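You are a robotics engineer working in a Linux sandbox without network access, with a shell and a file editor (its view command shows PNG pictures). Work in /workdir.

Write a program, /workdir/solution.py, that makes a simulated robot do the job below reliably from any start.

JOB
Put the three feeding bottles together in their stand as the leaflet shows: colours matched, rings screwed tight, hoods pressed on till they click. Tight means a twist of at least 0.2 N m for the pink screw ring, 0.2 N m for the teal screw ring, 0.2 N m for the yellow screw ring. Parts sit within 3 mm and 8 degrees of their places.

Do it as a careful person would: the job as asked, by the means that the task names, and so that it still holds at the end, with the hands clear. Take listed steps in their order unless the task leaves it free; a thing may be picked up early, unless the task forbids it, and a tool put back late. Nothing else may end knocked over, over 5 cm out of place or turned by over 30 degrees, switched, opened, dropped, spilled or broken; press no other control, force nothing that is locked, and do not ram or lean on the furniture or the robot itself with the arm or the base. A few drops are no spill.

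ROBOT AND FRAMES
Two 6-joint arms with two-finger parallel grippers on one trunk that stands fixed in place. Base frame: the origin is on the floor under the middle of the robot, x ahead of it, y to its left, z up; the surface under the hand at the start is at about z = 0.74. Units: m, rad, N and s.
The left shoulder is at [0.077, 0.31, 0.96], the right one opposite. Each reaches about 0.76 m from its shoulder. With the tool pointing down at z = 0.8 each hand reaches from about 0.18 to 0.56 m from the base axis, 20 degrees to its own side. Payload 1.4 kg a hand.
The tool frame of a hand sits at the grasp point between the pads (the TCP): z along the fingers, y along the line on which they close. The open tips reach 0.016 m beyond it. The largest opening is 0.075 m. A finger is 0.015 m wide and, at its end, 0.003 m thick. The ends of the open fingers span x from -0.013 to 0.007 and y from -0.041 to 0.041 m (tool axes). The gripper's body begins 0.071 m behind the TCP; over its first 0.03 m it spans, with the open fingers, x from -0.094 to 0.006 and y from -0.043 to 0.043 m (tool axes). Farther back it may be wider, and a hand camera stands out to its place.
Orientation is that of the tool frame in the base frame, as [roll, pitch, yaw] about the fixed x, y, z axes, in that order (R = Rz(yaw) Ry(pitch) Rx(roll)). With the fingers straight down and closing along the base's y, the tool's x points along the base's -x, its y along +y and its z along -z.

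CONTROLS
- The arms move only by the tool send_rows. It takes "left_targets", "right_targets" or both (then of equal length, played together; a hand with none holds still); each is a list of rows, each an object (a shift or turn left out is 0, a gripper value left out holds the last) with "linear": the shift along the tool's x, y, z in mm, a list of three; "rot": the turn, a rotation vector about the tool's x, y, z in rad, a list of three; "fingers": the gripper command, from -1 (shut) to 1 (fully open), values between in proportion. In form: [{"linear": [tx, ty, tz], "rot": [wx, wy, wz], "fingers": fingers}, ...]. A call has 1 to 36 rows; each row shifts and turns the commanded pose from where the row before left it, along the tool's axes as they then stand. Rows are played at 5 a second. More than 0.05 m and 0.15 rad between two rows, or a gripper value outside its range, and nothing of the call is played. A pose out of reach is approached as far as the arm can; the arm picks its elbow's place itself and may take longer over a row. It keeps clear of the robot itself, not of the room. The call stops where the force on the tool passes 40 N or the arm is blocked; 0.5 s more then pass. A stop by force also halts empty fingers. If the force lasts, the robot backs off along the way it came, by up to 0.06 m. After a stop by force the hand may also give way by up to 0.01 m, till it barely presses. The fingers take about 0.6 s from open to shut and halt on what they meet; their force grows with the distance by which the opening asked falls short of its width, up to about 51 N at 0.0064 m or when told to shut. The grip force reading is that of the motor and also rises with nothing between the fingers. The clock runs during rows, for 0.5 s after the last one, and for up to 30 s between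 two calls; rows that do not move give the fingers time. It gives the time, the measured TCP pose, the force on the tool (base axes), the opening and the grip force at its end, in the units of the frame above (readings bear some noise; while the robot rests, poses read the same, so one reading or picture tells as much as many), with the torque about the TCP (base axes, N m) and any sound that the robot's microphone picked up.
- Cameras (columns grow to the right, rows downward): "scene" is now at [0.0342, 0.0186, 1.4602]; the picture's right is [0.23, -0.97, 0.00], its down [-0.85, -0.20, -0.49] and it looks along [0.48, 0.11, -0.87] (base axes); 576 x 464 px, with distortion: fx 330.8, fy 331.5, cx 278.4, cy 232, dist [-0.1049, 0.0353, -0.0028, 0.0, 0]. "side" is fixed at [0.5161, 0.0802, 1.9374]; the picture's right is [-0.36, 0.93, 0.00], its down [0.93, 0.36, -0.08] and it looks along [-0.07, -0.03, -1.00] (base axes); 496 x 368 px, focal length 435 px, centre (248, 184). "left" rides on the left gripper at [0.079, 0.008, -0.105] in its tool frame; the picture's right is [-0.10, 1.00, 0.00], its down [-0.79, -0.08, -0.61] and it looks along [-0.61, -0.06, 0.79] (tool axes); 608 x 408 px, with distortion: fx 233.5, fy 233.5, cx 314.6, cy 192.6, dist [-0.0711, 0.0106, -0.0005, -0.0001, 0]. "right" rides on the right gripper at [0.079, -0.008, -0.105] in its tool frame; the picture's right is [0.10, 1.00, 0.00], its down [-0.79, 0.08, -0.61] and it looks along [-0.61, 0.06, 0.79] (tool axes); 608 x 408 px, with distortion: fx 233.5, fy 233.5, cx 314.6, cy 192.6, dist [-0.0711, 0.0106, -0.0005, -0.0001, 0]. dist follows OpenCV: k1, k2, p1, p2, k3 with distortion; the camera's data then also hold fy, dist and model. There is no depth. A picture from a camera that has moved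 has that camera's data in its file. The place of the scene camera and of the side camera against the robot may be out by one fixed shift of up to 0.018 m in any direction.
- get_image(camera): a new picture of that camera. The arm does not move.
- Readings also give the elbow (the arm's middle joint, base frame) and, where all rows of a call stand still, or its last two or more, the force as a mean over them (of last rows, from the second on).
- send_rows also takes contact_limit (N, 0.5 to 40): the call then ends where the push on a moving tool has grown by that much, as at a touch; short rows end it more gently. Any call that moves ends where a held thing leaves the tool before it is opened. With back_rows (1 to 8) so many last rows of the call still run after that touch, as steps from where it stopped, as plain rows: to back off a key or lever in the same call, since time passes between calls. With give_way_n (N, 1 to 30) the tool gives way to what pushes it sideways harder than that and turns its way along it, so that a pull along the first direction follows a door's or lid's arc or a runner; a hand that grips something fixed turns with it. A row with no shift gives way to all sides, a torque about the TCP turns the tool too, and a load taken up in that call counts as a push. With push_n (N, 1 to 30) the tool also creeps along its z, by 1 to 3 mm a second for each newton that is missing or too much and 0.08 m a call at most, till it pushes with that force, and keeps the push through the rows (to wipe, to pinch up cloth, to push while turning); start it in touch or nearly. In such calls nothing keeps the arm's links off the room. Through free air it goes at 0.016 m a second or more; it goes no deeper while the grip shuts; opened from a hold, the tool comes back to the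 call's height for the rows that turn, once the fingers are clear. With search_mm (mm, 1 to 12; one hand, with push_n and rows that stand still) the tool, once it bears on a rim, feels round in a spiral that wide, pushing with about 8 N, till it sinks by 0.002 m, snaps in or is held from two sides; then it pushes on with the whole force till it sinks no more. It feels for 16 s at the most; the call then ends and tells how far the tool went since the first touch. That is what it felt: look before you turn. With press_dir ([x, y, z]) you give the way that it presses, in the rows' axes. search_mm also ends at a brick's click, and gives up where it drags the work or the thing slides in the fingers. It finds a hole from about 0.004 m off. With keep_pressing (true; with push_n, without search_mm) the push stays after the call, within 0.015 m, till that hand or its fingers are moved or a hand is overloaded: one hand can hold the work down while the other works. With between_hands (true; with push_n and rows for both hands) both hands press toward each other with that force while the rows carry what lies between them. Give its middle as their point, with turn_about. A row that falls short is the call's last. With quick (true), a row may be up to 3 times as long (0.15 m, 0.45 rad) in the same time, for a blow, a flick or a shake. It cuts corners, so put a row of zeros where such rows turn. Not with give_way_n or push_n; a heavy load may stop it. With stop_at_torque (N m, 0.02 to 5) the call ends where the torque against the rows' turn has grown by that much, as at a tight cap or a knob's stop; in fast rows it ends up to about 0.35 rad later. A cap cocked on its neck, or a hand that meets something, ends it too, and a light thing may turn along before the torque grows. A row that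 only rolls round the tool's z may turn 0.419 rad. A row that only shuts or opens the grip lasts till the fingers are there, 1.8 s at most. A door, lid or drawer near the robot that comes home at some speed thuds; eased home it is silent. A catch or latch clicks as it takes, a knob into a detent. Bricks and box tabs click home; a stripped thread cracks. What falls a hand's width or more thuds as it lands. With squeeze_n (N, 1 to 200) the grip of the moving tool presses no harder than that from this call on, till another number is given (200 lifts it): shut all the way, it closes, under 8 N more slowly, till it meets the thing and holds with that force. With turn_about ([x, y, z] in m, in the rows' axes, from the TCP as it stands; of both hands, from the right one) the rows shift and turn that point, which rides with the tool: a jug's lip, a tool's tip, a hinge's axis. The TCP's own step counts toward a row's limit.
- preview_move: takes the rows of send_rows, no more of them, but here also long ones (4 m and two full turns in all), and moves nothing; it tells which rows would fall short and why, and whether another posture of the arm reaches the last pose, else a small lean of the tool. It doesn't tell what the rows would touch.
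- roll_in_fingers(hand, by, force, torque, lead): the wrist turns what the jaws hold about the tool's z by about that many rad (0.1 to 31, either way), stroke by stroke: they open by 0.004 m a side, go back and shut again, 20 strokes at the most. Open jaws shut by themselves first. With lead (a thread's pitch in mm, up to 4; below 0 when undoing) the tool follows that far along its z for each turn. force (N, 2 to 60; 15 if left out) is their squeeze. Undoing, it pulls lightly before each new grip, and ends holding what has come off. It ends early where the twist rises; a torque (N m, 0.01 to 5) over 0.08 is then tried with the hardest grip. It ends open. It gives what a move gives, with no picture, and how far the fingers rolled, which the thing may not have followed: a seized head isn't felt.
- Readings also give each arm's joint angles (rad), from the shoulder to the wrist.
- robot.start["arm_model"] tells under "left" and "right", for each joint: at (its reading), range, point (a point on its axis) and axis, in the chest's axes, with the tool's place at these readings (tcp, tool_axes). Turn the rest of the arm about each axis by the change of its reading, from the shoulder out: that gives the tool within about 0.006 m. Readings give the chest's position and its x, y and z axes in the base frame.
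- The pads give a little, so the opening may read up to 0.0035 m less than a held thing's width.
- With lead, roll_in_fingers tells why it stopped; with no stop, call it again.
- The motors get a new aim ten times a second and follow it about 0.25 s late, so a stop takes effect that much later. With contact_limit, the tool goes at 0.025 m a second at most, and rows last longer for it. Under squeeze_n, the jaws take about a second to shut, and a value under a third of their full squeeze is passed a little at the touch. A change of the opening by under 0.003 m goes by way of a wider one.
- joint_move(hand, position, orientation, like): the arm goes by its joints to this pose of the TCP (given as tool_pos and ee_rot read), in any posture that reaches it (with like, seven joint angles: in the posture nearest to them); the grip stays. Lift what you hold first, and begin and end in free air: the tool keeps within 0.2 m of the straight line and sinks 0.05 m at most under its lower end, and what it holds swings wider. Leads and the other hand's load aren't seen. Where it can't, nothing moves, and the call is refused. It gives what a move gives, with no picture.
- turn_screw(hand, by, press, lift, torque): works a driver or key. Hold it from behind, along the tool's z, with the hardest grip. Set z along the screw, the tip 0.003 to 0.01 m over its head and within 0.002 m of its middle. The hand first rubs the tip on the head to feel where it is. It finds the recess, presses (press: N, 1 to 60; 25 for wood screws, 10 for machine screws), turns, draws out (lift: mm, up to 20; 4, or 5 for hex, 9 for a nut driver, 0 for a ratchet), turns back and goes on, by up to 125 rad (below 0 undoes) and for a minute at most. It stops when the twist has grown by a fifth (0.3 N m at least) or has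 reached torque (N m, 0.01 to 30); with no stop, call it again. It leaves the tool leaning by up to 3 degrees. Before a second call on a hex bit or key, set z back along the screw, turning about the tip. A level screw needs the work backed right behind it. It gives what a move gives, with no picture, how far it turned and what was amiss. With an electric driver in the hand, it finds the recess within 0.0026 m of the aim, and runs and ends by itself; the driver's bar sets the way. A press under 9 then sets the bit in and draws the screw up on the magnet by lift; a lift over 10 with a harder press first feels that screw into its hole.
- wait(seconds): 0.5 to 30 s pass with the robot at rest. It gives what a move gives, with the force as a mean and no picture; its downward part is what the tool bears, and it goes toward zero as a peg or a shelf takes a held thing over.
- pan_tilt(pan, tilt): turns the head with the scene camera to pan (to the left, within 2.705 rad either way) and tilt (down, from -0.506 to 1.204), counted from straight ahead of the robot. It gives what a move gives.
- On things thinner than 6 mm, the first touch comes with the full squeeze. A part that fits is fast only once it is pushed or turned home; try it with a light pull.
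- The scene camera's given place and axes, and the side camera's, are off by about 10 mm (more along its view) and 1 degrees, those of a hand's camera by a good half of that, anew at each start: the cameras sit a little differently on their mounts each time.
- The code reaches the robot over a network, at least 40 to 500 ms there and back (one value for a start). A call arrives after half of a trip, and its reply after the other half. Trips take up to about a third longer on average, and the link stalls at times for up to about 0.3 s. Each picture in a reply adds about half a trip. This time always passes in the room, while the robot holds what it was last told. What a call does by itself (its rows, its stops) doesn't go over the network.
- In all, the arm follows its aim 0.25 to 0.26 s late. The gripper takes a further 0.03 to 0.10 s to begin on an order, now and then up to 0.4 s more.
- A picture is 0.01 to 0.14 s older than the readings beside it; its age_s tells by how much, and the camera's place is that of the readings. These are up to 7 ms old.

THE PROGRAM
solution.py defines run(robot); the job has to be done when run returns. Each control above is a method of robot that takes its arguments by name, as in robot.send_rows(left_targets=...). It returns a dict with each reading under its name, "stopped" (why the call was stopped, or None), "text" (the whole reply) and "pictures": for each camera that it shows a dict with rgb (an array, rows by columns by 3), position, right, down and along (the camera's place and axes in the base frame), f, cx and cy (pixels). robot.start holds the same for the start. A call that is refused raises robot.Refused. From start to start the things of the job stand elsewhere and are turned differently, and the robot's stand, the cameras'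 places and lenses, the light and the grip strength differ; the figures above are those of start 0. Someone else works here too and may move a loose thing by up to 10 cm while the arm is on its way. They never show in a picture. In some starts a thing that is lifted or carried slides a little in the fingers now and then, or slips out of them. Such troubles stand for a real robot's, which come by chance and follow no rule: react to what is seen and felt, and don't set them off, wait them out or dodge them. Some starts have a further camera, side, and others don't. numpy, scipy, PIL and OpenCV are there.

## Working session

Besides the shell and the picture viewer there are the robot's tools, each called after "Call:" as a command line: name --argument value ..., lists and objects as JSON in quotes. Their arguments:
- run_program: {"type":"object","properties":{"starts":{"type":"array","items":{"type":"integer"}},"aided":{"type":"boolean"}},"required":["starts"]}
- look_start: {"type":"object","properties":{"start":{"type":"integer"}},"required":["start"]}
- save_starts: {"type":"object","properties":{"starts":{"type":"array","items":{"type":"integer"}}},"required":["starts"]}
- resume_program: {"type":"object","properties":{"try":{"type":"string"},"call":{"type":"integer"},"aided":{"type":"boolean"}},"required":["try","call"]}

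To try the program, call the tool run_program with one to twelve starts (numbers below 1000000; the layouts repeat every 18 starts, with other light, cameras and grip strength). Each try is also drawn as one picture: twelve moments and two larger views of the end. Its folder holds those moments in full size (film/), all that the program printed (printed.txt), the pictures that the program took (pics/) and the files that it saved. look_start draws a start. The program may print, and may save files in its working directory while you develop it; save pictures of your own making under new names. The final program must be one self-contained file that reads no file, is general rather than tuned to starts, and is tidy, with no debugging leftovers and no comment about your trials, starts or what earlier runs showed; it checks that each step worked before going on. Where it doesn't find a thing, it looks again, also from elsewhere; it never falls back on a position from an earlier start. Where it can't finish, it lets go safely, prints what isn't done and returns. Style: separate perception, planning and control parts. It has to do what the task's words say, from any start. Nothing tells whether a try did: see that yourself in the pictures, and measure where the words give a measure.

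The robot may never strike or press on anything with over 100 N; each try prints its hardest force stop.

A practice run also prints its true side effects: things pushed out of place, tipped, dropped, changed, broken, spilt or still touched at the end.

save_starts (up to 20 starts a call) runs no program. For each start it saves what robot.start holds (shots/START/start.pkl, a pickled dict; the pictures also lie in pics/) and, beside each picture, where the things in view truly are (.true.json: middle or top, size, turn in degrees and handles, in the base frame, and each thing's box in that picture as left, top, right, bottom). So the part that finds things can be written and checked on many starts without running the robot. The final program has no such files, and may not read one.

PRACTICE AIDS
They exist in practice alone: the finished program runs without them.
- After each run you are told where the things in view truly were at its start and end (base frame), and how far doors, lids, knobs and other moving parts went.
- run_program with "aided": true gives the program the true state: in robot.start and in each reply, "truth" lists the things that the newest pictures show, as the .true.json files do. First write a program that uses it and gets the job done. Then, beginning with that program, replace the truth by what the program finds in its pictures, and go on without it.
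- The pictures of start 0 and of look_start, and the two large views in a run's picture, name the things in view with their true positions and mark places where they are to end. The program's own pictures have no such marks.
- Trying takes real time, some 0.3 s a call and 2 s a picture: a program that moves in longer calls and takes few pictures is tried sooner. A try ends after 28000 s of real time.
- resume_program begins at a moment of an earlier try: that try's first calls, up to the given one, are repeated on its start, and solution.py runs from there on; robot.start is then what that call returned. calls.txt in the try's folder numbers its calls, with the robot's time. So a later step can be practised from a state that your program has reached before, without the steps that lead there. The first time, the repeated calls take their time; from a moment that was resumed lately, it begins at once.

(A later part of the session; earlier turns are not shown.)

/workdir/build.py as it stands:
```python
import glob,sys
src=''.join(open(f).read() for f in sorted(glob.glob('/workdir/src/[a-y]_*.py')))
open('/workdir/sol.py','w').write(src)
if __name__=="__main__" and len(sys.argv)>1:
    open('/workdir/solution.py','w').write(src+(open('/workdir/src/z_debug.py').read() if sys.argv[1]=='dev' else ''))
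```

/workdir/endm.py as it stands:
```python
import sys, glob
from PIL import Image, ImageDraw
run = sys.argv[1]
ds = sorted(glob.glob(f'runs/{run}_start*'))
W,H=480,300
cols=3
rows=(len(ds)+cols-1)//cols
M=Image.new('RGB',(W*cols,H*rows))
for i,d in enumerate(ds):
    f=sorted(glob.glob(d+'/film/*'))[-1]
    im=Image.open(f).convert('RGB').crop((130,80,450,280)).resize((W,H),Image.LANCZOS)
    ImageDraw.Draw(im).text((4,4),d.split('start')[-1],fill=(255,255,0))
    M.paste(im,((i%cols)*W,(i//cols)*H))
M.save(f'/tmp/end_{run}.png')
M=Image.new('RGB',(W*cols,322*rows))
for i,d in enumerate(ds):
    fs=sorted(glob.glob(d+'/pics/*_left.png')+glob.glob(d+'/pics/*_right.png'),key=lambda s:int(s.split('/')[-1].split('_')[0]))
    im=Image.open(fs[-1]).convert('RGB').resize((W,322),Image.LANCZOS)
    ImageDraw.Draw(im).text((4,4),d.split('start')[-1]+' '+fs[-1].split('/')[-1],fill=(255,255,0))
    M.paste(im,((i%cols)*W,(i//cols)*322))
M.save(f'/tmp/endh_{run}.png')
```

Call:
run_program --starts '[164,165,169,183,187]' --aided true

```text
start 164: the program crashed; ended at 590 s after 224 calls; force stops 0; side effects: none; picture: runs/058_start164/film.png
truly, at the start (base frame, m): white bottle stand middle [0.455, 0.175, 0.754], turned -90.0 degrees; pink feeding bottle middle [0.344, 0.342, 0.802], turned -120.0 degrees; pink handle collar middle [0.556, 0.576, 0.761], turned -30.0 degrees; vent straw middle [0.652, -0.256, 0.753], turned -81.0 degrees; teat middle [0.615, -0.083, 0.76], turned 118.0 degrees; teal feeding bottle middle [0.558, 0.34, 0.802], turned 163.0 degrees; teal handle collar middle [0.285, 0.495, 0.769], turned -126.0 degrees; vent straw middle [0.518, -0.059, 0.755], turned -177.0 degrees; teat middle [0.351, -0.198, 0.764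], turned -62.0 degrees; yellow feeding bottle middle [0.299, 0.187, 0.802], turned -63.0 degrees; yellow handle collar middle [0.43, 0.557, 0.775], turned -90.0 degrees; vent straw middle [0.372, -0.113, 0.757], turned 98.0 degrees; teat middle [0.457, -0.129, 0.764], turned -74.0 degrees; pink screw ring middle [0.476, -0.401, 0.75], turned 91.0 degrees; pink teat hood middle [0.307, 0.031, 0.766], turned 10.0 degrees; teal screw ring middle [0.312, -0.085, 0.754], turned -90.0 degrees
truly, at the end (base frame, m): white bottle stand middle [0.455, 0.175, 0.754], turned -90.0 degrees; pink feeding bottle middle [0.459, 0.3, 0.808], turned -129.0 degrees; pink handle collar middle [0.46, 0.3, 0.825], turned -85.0 degrees; vent straw middle [0.652, -0.256, 0.753], turned -81.0 degrees; teat middle [0.615, -0.083, 0.76], turned 118.0 degrees; teal feeding bottle middle [0.458, 0.175, 0.808], turned 145.0 degrees; teal handle collar middle [0.458, 0.175, 0.825], turned 90.0 degrees; vent straw middle [0.518, -0.059, 0.755], turned -177.0 degrees; teat middle [0.351, -0.198, 0.764], turned -62.0 degrees; yellow feeding bottle middle [0.46, 0.05, 0.808], turned -77.0 degrees; yellow handle collar middle [0.46, 0.05, 0.825], turned 90.0 degrees; vent straw middle [0.459, 0.175, 0.841], turned 177.0 degrees; teat middle [0.457, -0.129, 0.764], turned -74.0 degrees; pink screw ring middle [0.476, -0.401, 0.75], turned 91.0 degrees; pink teat hood middle [0.307, 0.031, 0.766], turned 10.0 degrees; teal screw ring middle [0.312, -0.085, 0.754], turned -90.0 degrees
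The bottle of the pink bottle: done
The bottle of the yellow bottle: done
The bottle of the teal bottle: done
The collar of the teal bottle: done
The collar of the yellow bottle: done
The collar of the pink bottle: done
The straw of the teal bottle: done
Traceback (most recent call last):
  File "solution.py", line 2751, in run
    job.work()
    ~~~~~~~~^^
  File "solution.py", line 2682, in work
    self.assemble(part, colour)
    ~~~~~~~~~~~~~^^^^^^^^^^^^^^
  File "solution.py", line 2577, in assemble
    arm = self.holder(part) or self.pick(part, colour)
                               ~~~~~~~~~^^^^^^^^^^^^^^
  File "solution.py", line 2236, in pick
    if not self.inspect(arm, part, None if pick.hand is None else part.pose @ pick.grasp):
           ~~~~~~~~~~~~^^^^^^^^^^^^^^^^^^^^^^^^^^^^^^^^^^^^^^^^^^^^^^^^^^^^^^^^^^^^^^^^^^
  File "solution.py", line 2144, in inspect
    if thing in self.look(arm.hand, [thing]):
                ~~~~~~~~~^^^^^^^^^^^^^^^^^^^
  File "solution.py", line 2128, in look
    picture = self.link.picture(camera)
  File "solution.py", line 1913, in picture
    return self.world.develop(camera, self.call("get_image", camera=camera)["pictures"][camera])
                                      ~~~~~~~~~^^^^^^^^^^^^^^^^^^^^^^^^^^^^
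  File "solution.py", line 2727, in counted
    raise CutShort("shortened check ends here")
<run_path>.CutShort: shortened check ends here

start 165: the program crashed; ended at 572 s after 261 calls; force stops 0; side effects: none; picture: runs/058_start165/film.png
truly, at the start (base frame, m): white bottle stand middle [0.405, 0.225, 0.754], turned -90.0 degrees; pink feeding bottle middle [0.38, 0.49, 0.806], turned -90.0 degrees; pink handle collar middle [0.564, 0.586, 0.756], turned 12.0 degrees; vent straw middle [0.247, 0.149, 0.753], turned -125.0 degrees; teat middle [0.315, 0.076, 0.76], turned 28.0 degrees; teal feeding bottle middle [0.516, 0.183, 0.802], turned -102.0 degrees; teal handle collar middle [0.263, 0.701, 0.769], turned -122.0 degrees; vent straw middle [0.494, 0.054, 0.753], turned 161.0 degrees; teat middle [0.237, 0.079, 0.76], turned -170.0 degrees; yellow feeding bottle middle [0.261, 0.377, 0.802], turned -81.0 degrees; yellow handle collar middle [0.38, 0.607, 0.775], turned -90.0 degrees; vent straw middle [0.221, -0.285, 0.753], turned -44.0 degrees; teat middle [0.331, -0.079, 0.764], turned 25.0 degrees; pink screw ring middle [0.374, -0.187, 0.754], turned -106.0 degrees; pink teat hood middle [0.628, -0.152, 0.766], turned 77.0 degrees; teal screw ring middle [0.262, -0.035, 0.754], turned -90.0 degrees
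truly, at the end (base frame, m): white bottle stand middle [0.405, 0.225, 0.754], turned -90.0 degrees; pink feeding bottle middle [0.408, 0.35, 0.808], turned -111.0 degrees; pink handle collar middle [0.408, 0.35, 0.825], turned 88.0 degrees; vent straw middle [0.409, 0.1, 0.841], turned 115.0 degrees; teat middle [0.315, 0.076, 0.76], turned 28.0 degrees; teal feeding bottle middle [0.409, 0.225, 0.808], turned -102.0 degrees; teal handle collar middle [0.409, 0.225, 0.825], turned 90.0 degrees; vent straw middle [0.409, 0.35, 0.841], turned 76.0 degrees; teat middle [0.237, 0.079, 0.76], turned -170.0 degrees; yellow feeding bottle middle [0.409, 0.1, 0.808], turned -135.0 degrees; yellow handle collar middle [0.409, 0.1, 0.825], turned 92.0 degrees; vent straw middle [0.297, -0.334, 0.753], turned -175.0 degrees; teat middle [0.331, -0.079, 0.764], turned 25.0 degrees; pink screw ring middle [0.374, -0.187, 0.754], turned -106.0 degrees; pink teat hood middle [0.628, -0.152, 0.766], turned 77.0 degrees; teal screw ring middle [0.262, -0.035, 0.754], turned -90.0 degrees
The bottle of the pink bottle: done
The bottle of the yellow bottle: done
The bottle of the teal bottle: done
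The collar of the teal bottle: done
The collar of the yellow bottle: done
The collar of the pink bottle: done
The straw of the pink bottle: done
The straw of the yellow bottle: done
232 right hand out of reach, approached as far as the arm can row 3 (row 3: the arm would meet the robot's body; short by 0.019 m and 0.017 rad) [8] [0.2938, 0.4253, 1.2362] [0.2413, -0.2718, 0.8267]
233 outward [[0.24, -0.269, 0.826], [0.326, -0.254, 0.826]]
The straw of the teal bottle: the arm fell short
Traceback (most recent call last):
  File "solution.py", line 2751, in run
    job.work()
    ~~~~~~~~^^
  File "solution.py", line 2682, in work
    self.assemble(part, colour)
    ~~~~~~~~~~~~~^^^^^^^^^^^^^^
  File "solution.py", line 2577, in assemble
    arm = self.holder(part) or self.pick(part, colour)
                               ~~~~~~~~~^^^^^^^^^^^^^^
  File "solution.py", line 2253, in pick
    self.close_on(arm, part, pick)
    ~~~~~~~~~~~~~^^^^^^^^^^^^^^^^^
  File "solution.py", line 2260, in close_on
    arm.settle(backed_off(target, 0.016), site.contact, tries=2)
    ~~~~~~~~~~^^^^^^^^^^^^^^^^^^^^^^^^^^^^^^^^^^^^^^^^^^^^^^^^^^
  File "solution.py", line 2046, in settle
    self.glide(*[backed_off(aim, 8 * MM)] * (attempt > 0), aim)
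    ~~~~~~~~~~^^^^^^^^^^^^^^^^^^^^^^^^^^^^^^^^^^^^^^^^^^^^^^^^^
  File "solution.py", line 2033, in glide
    self.follow(self.tool.solve(np.array(line)), learn)
    ~~~~~~~~~~~^^^^^^^^^^^^^^^^^^^^^^^^^^^^^^^^^^^^^^^^
  File "solution.py", line 2005, in follow
    stopped = self.send(commands)
  File "solution.py", line 1966, in send
    reply = self.link.call("send_rows", **{self.hand + "_targets": batch}, **options)
  File "solution.py", line 2727, in counted
    raise CutShort("shortened check ends here")
<run_path>.CutShort: shortened check ends here

start 169: the program crashed; ended at 603 s after 277 calls; force stops 0; side effects: feeder vent is still touched; picture: runs/058_start169/film.png
truly, at the start (base frame, m): white bottle stand middle [0.586, 0.133, 0.754], turned -93.0 degrees; pink feeding bottle middle [0.477, 0.413, 0.806], turned -90.0 degrees; pink handle collar middle [0.5, 0.586, 0.761], turned -51.0 degrees; vent straw middle [0.376, 0.08, 0.753], turned -39.0 degrees; teat middle [0.492, -0.033, 0.76], turned 90.0 degrees; teal feeding bottle middle [0.467, 0.184, 0.802], turned 20.0 degrees; teal handle collar middle [0.348, 0.202, 0.767], turned -121.0 degrees; vent straw middle [0.701, -0.359, 0.753], turned -137.0 degrees; teat middle [0.36, -0.024, 0.76], turned 88.0 degrees; yellow feeding bottle middle [0.449, 0.266, 0.802], turned 85.0 degrees; yellow handle collar middle [0.72, 0.491, 0.767], turned -140.0 degrees; vent straw middle [0.373, -0.216, 0.758], turned 126.0 degrees; teat middle [0.474, -0.214, 0.764], turned -160.0 degrees; pink screw ring middle [0.472, -0.407, 0.75], turned 180.0 degrees; pink teat hood middle [0.72, -0.139, 0.766], turned -69.0 degrees; teal screw ring middle [0.362, -0.135, 0.754],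 turned -90.0 degrees
truly, at the end (base frame, m): white bottle stand middle [0.586, 0.133, 0.754], turned -93.0 degrees; pink feeding bottle middle [0.596, 0.258, 0.808], turned -108.0 degrees; pink handle collar middle [0.596, 0.258, 0.825], turned -92.0 degrees; vent straw middle [0.589, 0.133, 0.841], turned 73.0 degrees; teat middle [0.492, -0.033, 0.76], turned 90.0 degrees; teal feeding bottle middle [0.589, 0.133, 0.808], turned 57.0 degrees; teal handle collar middle [0.589, 0.133, 0.825], turned -89.0 degrees; vent straw middle [0.701, -0.359, 0.753], turned -137.0 degrees; teat middle [0.36, -0.024, 0.76], turned 88.0 degrees; yellow feeding bottle middle [0.585, 0.008, 0.808], turned 61.0 degrees; yellow handle collar middle [0.585, 0.008, 0.825], turned 91.0 degrees; vent straw middle [0.586, 0.009, 0.872], turned 108.0 degrees; teat middle [0.474, -0.214, 0.764], turned -160.0 degrees; pink screw ring middle [0.472, -0.407, 0.75], turned 180.0 degrees; pink teat hood middle [0.72, -0.139, 0.766], turned -69.0 degrees; teal screw ring middle [0.362, -0.135, 0.754], turned -90.0 degrees
The bottle of the pink bottle: done
The bottle of the teal bottle: done
The bottle of the yellow bottle: done
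The collar of the teal bottle: done
157 drawing out of pink collar (49.8, 0, -7.7)
The collar of the pink bottle: done
The collar of the yellow bottle: done
The straw of the teal bottle: done
Traceback (most recent call last):
  File "solution.py", line 2751, in run
    job.work()
    ~~~~~~~~^^
  File "solution.py", line 2682, in work
    self.assemble(part, colour)
    ~~~~~~~~~~~~~^^^^^^^^^^^^^^
  File "solution.py", line 2583, in assemble
    self.put_on(arm, colour, goal)
    ~~~~~~~~~~~^^^^^^^^^^^^^^^^^^^
  File "solution.py", line 2352, in put_on
    (self.slip_over if part.kind == "collar" else self.lower)(arm, goal)
    ~~~~~~~~~~~~~~~~~~~~~~~~~~~~~~~~~~~~~~~~~~~~~~~~~~~~~~~~~^^^^^^^^^^^
  File "solution.py", line 2320, in lower
    arm.settle(self.carrying(arm, shift(aside) @ goal, entry.touch), foot)
    ~~~~~~~~~~^^^^^^^^^^^^^^^^^^^^^^^^^^^^^^^^^^^^^^^^^^^^^^^^^^^^^^^^^^^^
  File "solution.py", line 2046, in settle
    self.glide(*[backed_off(aim, 8 * MM)] * (attempt > 0), aim)
    ~~~~~~~~~~^^^^^^^^^^^^^^^^^^^^^^^^^^^^^^^^^^^^^^^^^^^^^^^^^
  File "solution.py", line 2033, in glide
    self.follow(self.tool.solve(np.array(line)), learn)
    ~~~~~~~~~~~^^^^^^^^^^^^^^^^^^^^^^^^^^^^^^^^^^^^^^^^
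  File "solution.py", line 2005, in follow
    stopped = self.send(commands)
  File "solution.py", line 1966, in send
    reply = self.link.call("send_rows", **{self.hand + "_targets": batch}, **options)
  File "solution.py", line 2727, in counted
    raise CutShort("shortened check ends here")
<run_path>.CutShort: shortened check ends here

start 183: the program crashed; ended at 583 s after 249 calls; force stops 0; side effects: none; picture: runs/058_start183/film.png
truly, at the start (base frame, m): white bottle stand middle [0.405, 0.225, 0.754], turned -90.0 degrees; pink feeding bottle middle [0.38, 0.49, 0.806], turned -90.0 degrees; pink handle collar middle [0.565, 0.586, 0.756], turned 12.0 degrees; vent straw middle [0.247, 0.149, 0.753], turned -125.0 degrees; teat middle [0.315, 0.076, 0.76], turned 28.0 degrees; teal feeding bottle middle [0.516, 0.183, 0.802], turned -102.0 degrees; teal handle collar middle [0.263, 0.701, 0.769], turned -122.0 degrees; vent straw middle [0.494, 0.054, 0.753], turned 161.0 degrees; teat middle [0.237, 0.079, 0.76], turned -170.0 degrees; yellow feeding bottle middle [0.261, 0.377, 0.802], turned -81.0 degrees; yellow handle collar middle [0.38, 0.607, 0.775], turned -90.0 degrees; vent straw middle [0.221, -0.285, 0.753], turned -44.0 degrees; teat middle [0.331, -0.079, 0.764], turned 25.0 degrees; pink screw ring middle [0.374, -0.187, 0.754], turned -106.0 degrees; pink teat hood middle [0.628, -0.152, 0.766], turned 77.0 degrees; teal screw ring middle [0.262, -0.035, 0.754], turned -90.0 degrees
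truly, at the end (base frame, m): white bottle stand middle [0.405, 0.225, 0.754], turned -90.0 degrees; pink feeding bottle middle [0.409, 0.35, 0.808], turned -113.0 degrees; pink handle collar middle [0.408, 0.35, 0.825], turned 87.0 degrees; vent straw middle [0.247, 0.149, 0.753], turned -125.0 degrees; teat middle [0.315, 0.076, 0.76], turned 28.0 degrees; teal feeding bottle middle [0.409, 0.225, 0.808], turned -99.0 degrees; teal handle collar middle [0.409, 0.225, 0.825], turned 90.0 degrees; vent straw middle [0.409, 0.35, 0.841], turned 82.0 degrees; teat middle [0.237, 0.079, 0.76], turned -170.0 degrees; yellow feeding bottle middle [0.409, 0.1, 0.808], turned -132.0 degrees; yellow handle collar middle [0.409, 0.099, 0.825], turned 90.0 degrees; vent straw middle [0.221, -0.285, 0.753], turned -44.0 degrees; teat middle [0.331, -0.079, 0.764], turned 25.0 degrees; pink screw ring middle [0.374, -0.187, 0.754], turned -106.0 degrees; pink teat hood middle [0.628, -0.152, 0.766], turned 77.0 degrees; teal screw ring middle [0.262, -0.035, 0.754], turned -90.0 degrees
The bottle of the pink bottle: done
The bottle of the yellow bottle: done
The bottle of the teal bottle: done
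The collar of the teal bottle: done
The collar of the yellow bottle: done
The collar of the pink bottle: done
The straw of the pink bottle: done
Traceback (most recent call last):
  File "solution.py", line 2751, in run
    job.work()
    ~~~~~~~~^^
  File "solution.py", line 2682, in work
    self.assemble(part, colour)
    ~~~~~~~~~~~~~^^^^^^^^^^^^^^
  File "solution.py", line 2577, in assemble
    arm = self.holder(part) or self.pick(part, colour)
                               ~~~~~~~~~^^^^^^^^^^^^^^
  File "solution.py", line 2253, in pick
    self.close_on(arm, part, pick)
    ~~~~~~~~~~~~~^^^^^^^^^^^^^^^^^
  File "solution.py", line 2261, in close_on
    arm.settle(target, site.contact, tries=3)
    ~~~~~~~~~~^^^^^^^^^^^^^^^^^^^^^^^^^^^^^^^
  File "solution.py", line 2046, in settle
    self.glide(*[backed_off(aim, 8 * MM)] * (attempt > 0), aim)
    ~~~~~~~~~~^^^^^^^^^^^^^^^^^^^^^^^^^^^^^^^^^^^^^^^^^^^^^^^^^
  File "solution.py", line 2033, in glide
    self.follow(self.tool.solve(np.array(line)), learn)
    ~~~~~~~~~~~^^^^^^^^^^^^^^^^^^^^^^^^^^^^^^^^^^^^^^^^
  File "solution.py", line 2005, in follow
    stopped = self.send(commands)
  File "solution.py", line 1966, in send
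    reply = self.link.call("send_rows", **{self.hand + "_targets": batch}, **options)
  File "solution.py", line 2727, in counted
    raise CutShort("shortened check ends here")
<run_path>.CutShort: shortened check ends here

start 187: the program crashed; ended at 600 s after 264 calls; force stops 0; side effects: none; picture: runs/058_start187/film.png
truly, at the start (base frame, m): white bottle stand middle [0.586, 0.133, 0.754], turned -93.0 degrees; pink feeding bottle middle [0.477, 0.413, 0.806], turned -90.0 degrees; pink handle collar middle [0.5, 0.586, 0.761], turned -51.0 degrees; vent straw middle [0.376, 0.08, 0.753], turned -39.0 degrees; teat middle [0.492, -0.033, 0.76], turned 90.0 degrees; teal feeding bottle middle [0.467, 0.184, 0.802], turned 20.0 degrees; teal handle collar middle [0.348, 0.202, 0.767], turned -121.0 degrees; vent straw middle [0.701, -0.359, 0.753], turned -137.0 degrees; teat middle [0.36, -0.024, 0.76], turned 88.0 degrees; yellow feeding bottle middle [0.449, 0.266, 0.802], turned 85.0 degrees; yellow handle collar middle [0.72, 0.491, 0.767], turned -140.0 degrees; vent straw middle [0.373, -0.216, 0.758], turned 126.0 degrees; teat middle [0.474, -0.214, 0.764], turned -160.0 degrees; pink screw ring middle [0.472, -0.407, 0.75], turned 180.0 degrees; pink teat hood middle [0.72, -0.139, 0.766], turned -69.0 degrees; teal screw ring middle [0.362, -0.135, 0.754], turned -90.0 degrees
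truly, at the end (base frame, m): white bottle stand middle [0.586, 0.133, 0.754], turned -93.0 degrees; pink feeding bottle middle [0.596, 0.258, 0.808], turned -112.0 degrees; pink handle collar middle [0.596, 0.258, 0.825], turned -93.0 degrees; vent straw middle [0.367, 0.033, 0.753], turned 12.0 degrees; teat middle [0.492, -0.033, 0.76], turned 90.0 degrees; teal feeding bottle middle [0.589, 0.133, 0.808], turned 48.0 degrees; teal handle collar middle [0.589, 0.133, 0.825], turned -96.0 degrees; vent straw middle [0.701, -0.359, 0.753], turned -137.0 degrees; teat middle [0.36, -0.024, 0.76], turned 88.0 degrees; yellow feeding bottle middle [0.584, 0.008, 0.808], turned 62.0 degrees; yellow handle collar middle [0.584, 0.008, 0.825], turned 88.0 degrees; vent straw middle [0.373, -0.216, 0.758], turned 126.0 degrees; teat middle [0.474, -0.214, 0.764], turned -160.0 degrees; pink screw ring middle [0.472, -0.407, 0.75], turned 180.0 degrees; pink teat hood middle [0.72, -0.139, 0.766], turned -69.0 degrees; teal screw ring middle [0.362, -0.135, 0.754], turned -90.0 degrees
The bottle of the pink bottle: done
The bottle of the teal bottle: done
The bottle of the yellow bottle: done
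The collar of the teal bottle: done
169 drawing out of pink collar (49.8, 0, -7.7)
The collar of the pink bottle: done
230 drawing out of yellow collar (49.8, 0, -7.7)
The collar of the yellow bottle: done
The straw of the teal bottle: the blue straw slipped out of the fingers
Traceback (most recent call last):
  File "solution.py", line 2751, in run
    job.work()
    ~~~~~~~~^^
  File "solution.py", line 2682, in work
    self.assemble(part, colour)
    ~~~~~~~~~~~~~^^^^^^^^^^^^^^
  File "solution.py", line 2577, in assemble
    arm = self.holder(part) or self.pick(part, colour)
                               ~~~~~~~~~^^^^^^^^^^^^^^
  File "solution.py", line 2250, in pick
    self.look(arm.hand)
    ~~~~~~~~~^^^^^^^^^^
  File "solution.py", line 2128, in look
    picture = self.link.picture(camera)
  File "solution.py", line 1913, in picture
    return self.world.develop(camera, self.call("get_image", camera=camera)["pictures"][camera])
                                      ~~~~~~~~~^^^^^^^^^^^^^^^^^^^^^^^^^^^^
  File "solution.py", line 2727, in counted
    raise CutShort("shortened check ends here")
<run_path>.CutShort: shortened check ends here
```

```bash
cd /workdir && python3 build.py final && cmp solution.py final_058.py && echo same; rm -rf src_058; cp -r src src_058; awk 'length>120' solution.py | wc -l; grep -n -i "CutShort\|DEADLINE\|truth\|imwrite\|pickle\|import time" solution.py; sed -n 1,32p solution.py; tail -30 solution.py; python3 endm.py 057; (FROM=teat timeout 150 python3 mock.py 3 & timeout 150 python3 mock.py 6; wait)
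```

```text
same
0
"""Put three feeding bottles together in their stand, in the order of the leaflet.

Models      geometry, arm kinematics and the shapes of the robot and of the things
Perception  colour classes, outline fitting, and one Kalman filter over things, arms and cameras
Planning    a height map for collisions; grasps, views, relay spots and paths
Control     arm motion with friction compensation, pressing and gripping
Job         the steps of the leaflet, each one checked before the next

Lengths are in metres unless given with MM; poses are 4 x 4 matrices in the base frame.
"""
from collections import Counter, namedtuple
from contextlib import suppress
from copy import copy
from dataclasses import dataclass, replace
from functools import cached_property, lru_cache
from itertools import permutations, product

import cv2
import numpy as np
from scipy import ndimage
from scipy.spatial.transform import Rotation

# ======================================================================================
# Models: geometry
# ======================================================================================

MM = 0.001
DEG = np.pi / 180
X, Y, Z = np.eye(3)
TABLE = 0.74
HANDS = ("left", "right")
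COLOURS = ("pink", "teal", "yellow")
                self.done.add((kind, colour))
                note = f", {self.turned[colour] / DEG:.0f} degrees down its thread" if kind == "ring" else ""
                print(f"The {kind} of the {colour} bottle: done{note}")
            except Trouble as trouble:
                print(f"The {kind} of the {colour} bottle: {trouble}")
                tries[kind, colour] += 1

    def finish(self):
        """Put down whatever is still held, take the hands away, and say what is left undone."""
        for _, arm in product(range(3), self.arms.values()):
            try:
                if arm.load:
                    self.put_aside(arm)
                arm.open(WIDEST)
                self.park(arm)
            except Trouble as trouble:
                print(f"Taking the {arm.hand} arm away: {trouble}")
        left = [f"{kind} of the {colour} bottle" for kind in TASKS for colour in COLOURS
                if (kind, colour) not in self.done]
        print("Not done: " + ", ".join(left) if left else "All three bottles are put together.")


def run(robot):
    job = Job(robot)
    try:
        job.work()
    except Trouble as trouble:
        print(trouble)
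    finally:
        job.finish()
3 33s 238 |te L <The teat of the pink bottle: done>  L <The teat of the teal bottle: done>  L <The teat of the yellow bottle: done> |ri L...N27-43 <The ring of the pink bottle: done, 543 degrees down its thread>  L...N27-43 <The ring of the yellow bottle: done, 543 degrees down its thread>  R...N27-43 <The ring of the teal bottle: done, 543 degrees down its thread> |ho L <The hood of the yellow bottle: done>  R <The hood of the teal bottle: done>  RL <The hood of the pink bottle: done> |ha  <The handles of the pink bottle: done>   <The handles of the teal bottle: done>   <The handles of the yellow bottle: done>  <ok> 
6 64s 354 |bo L <The bottle of the pink bottle: done>  L <The bottle of the yellow bottle: done>  L <The bottle of the teal bottle: done> |co L <The collar of the pink bottle: done>  L <The collar of the yellow bottle: done>  L <The collar of the teal bottle: done> |st R <The straw of the teal bottle: done>  R(1) <The straw of the yellow bottle: done>  L(1) <The straw of the pink bottle: done> |te L <The teat of the pink bottle: done>  R <The teat of the yellow bottle: done>  R <The teat of the teal bottle: done> |ri R...N27-43 <The ring of the teal bottle: done, 543 degrees down its thread>  R...N24-43 <The ring of the yellow bottle: done, 543 degrees down its thread>  R(1)...N27-43 <The ring of the pink bottle: done, 543 degrees down its thread> |ho L <The hood of the yellow bottle: done>  L <The hood of the pink bottle: done>  R <The hood of the teal bottle: done> |ha  <The handles of the pink bottle: done>   <The handles of the teal bottle: done>   <The handles of the yellow bottle: done>  <ok> 
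```

View /tmp/end_057.png

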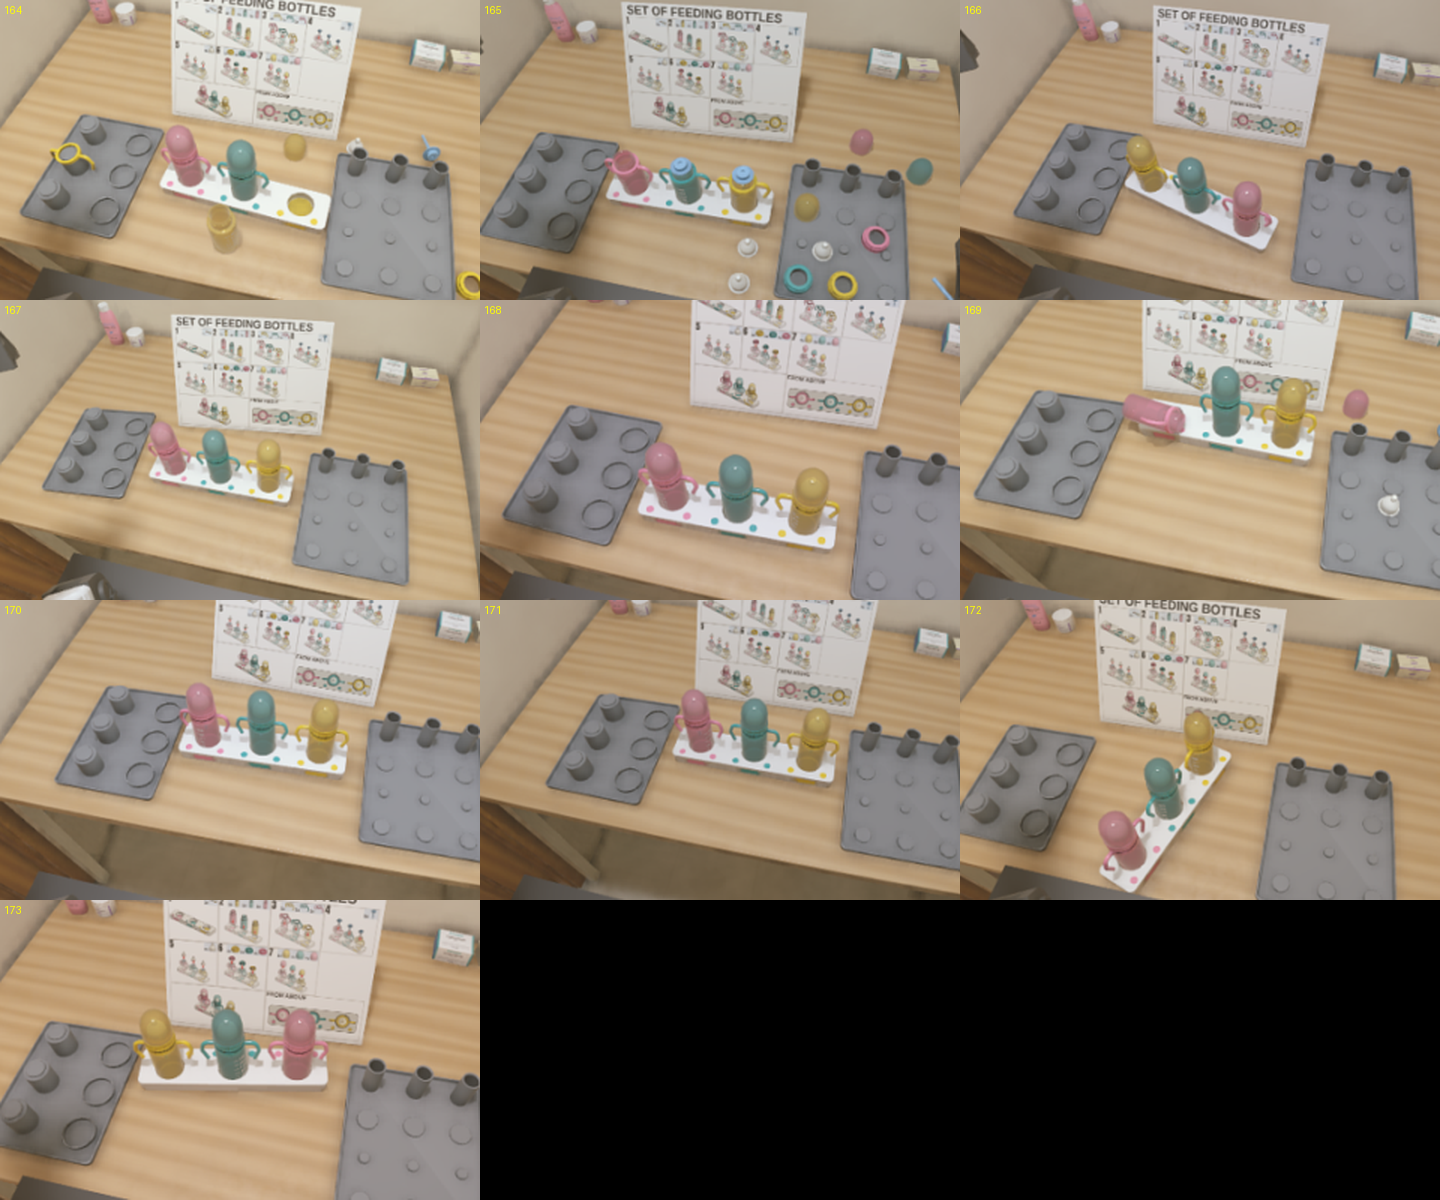

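View /tmp/endh_057.png

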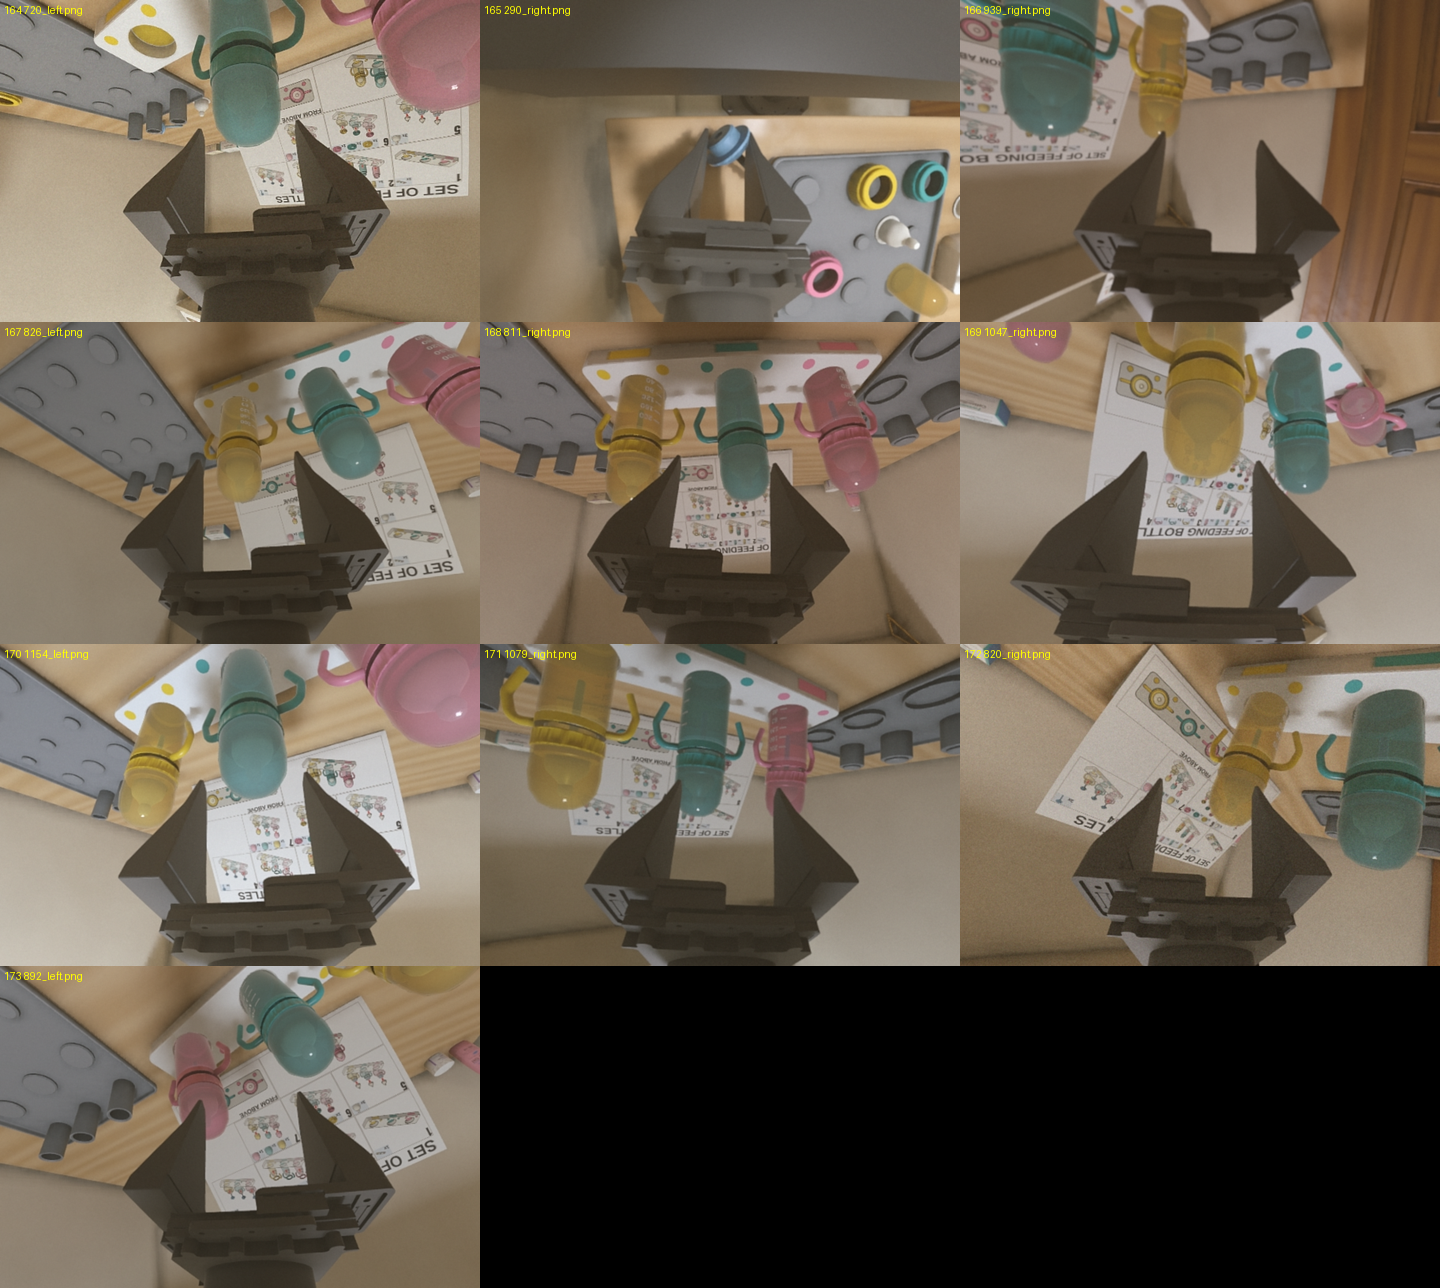

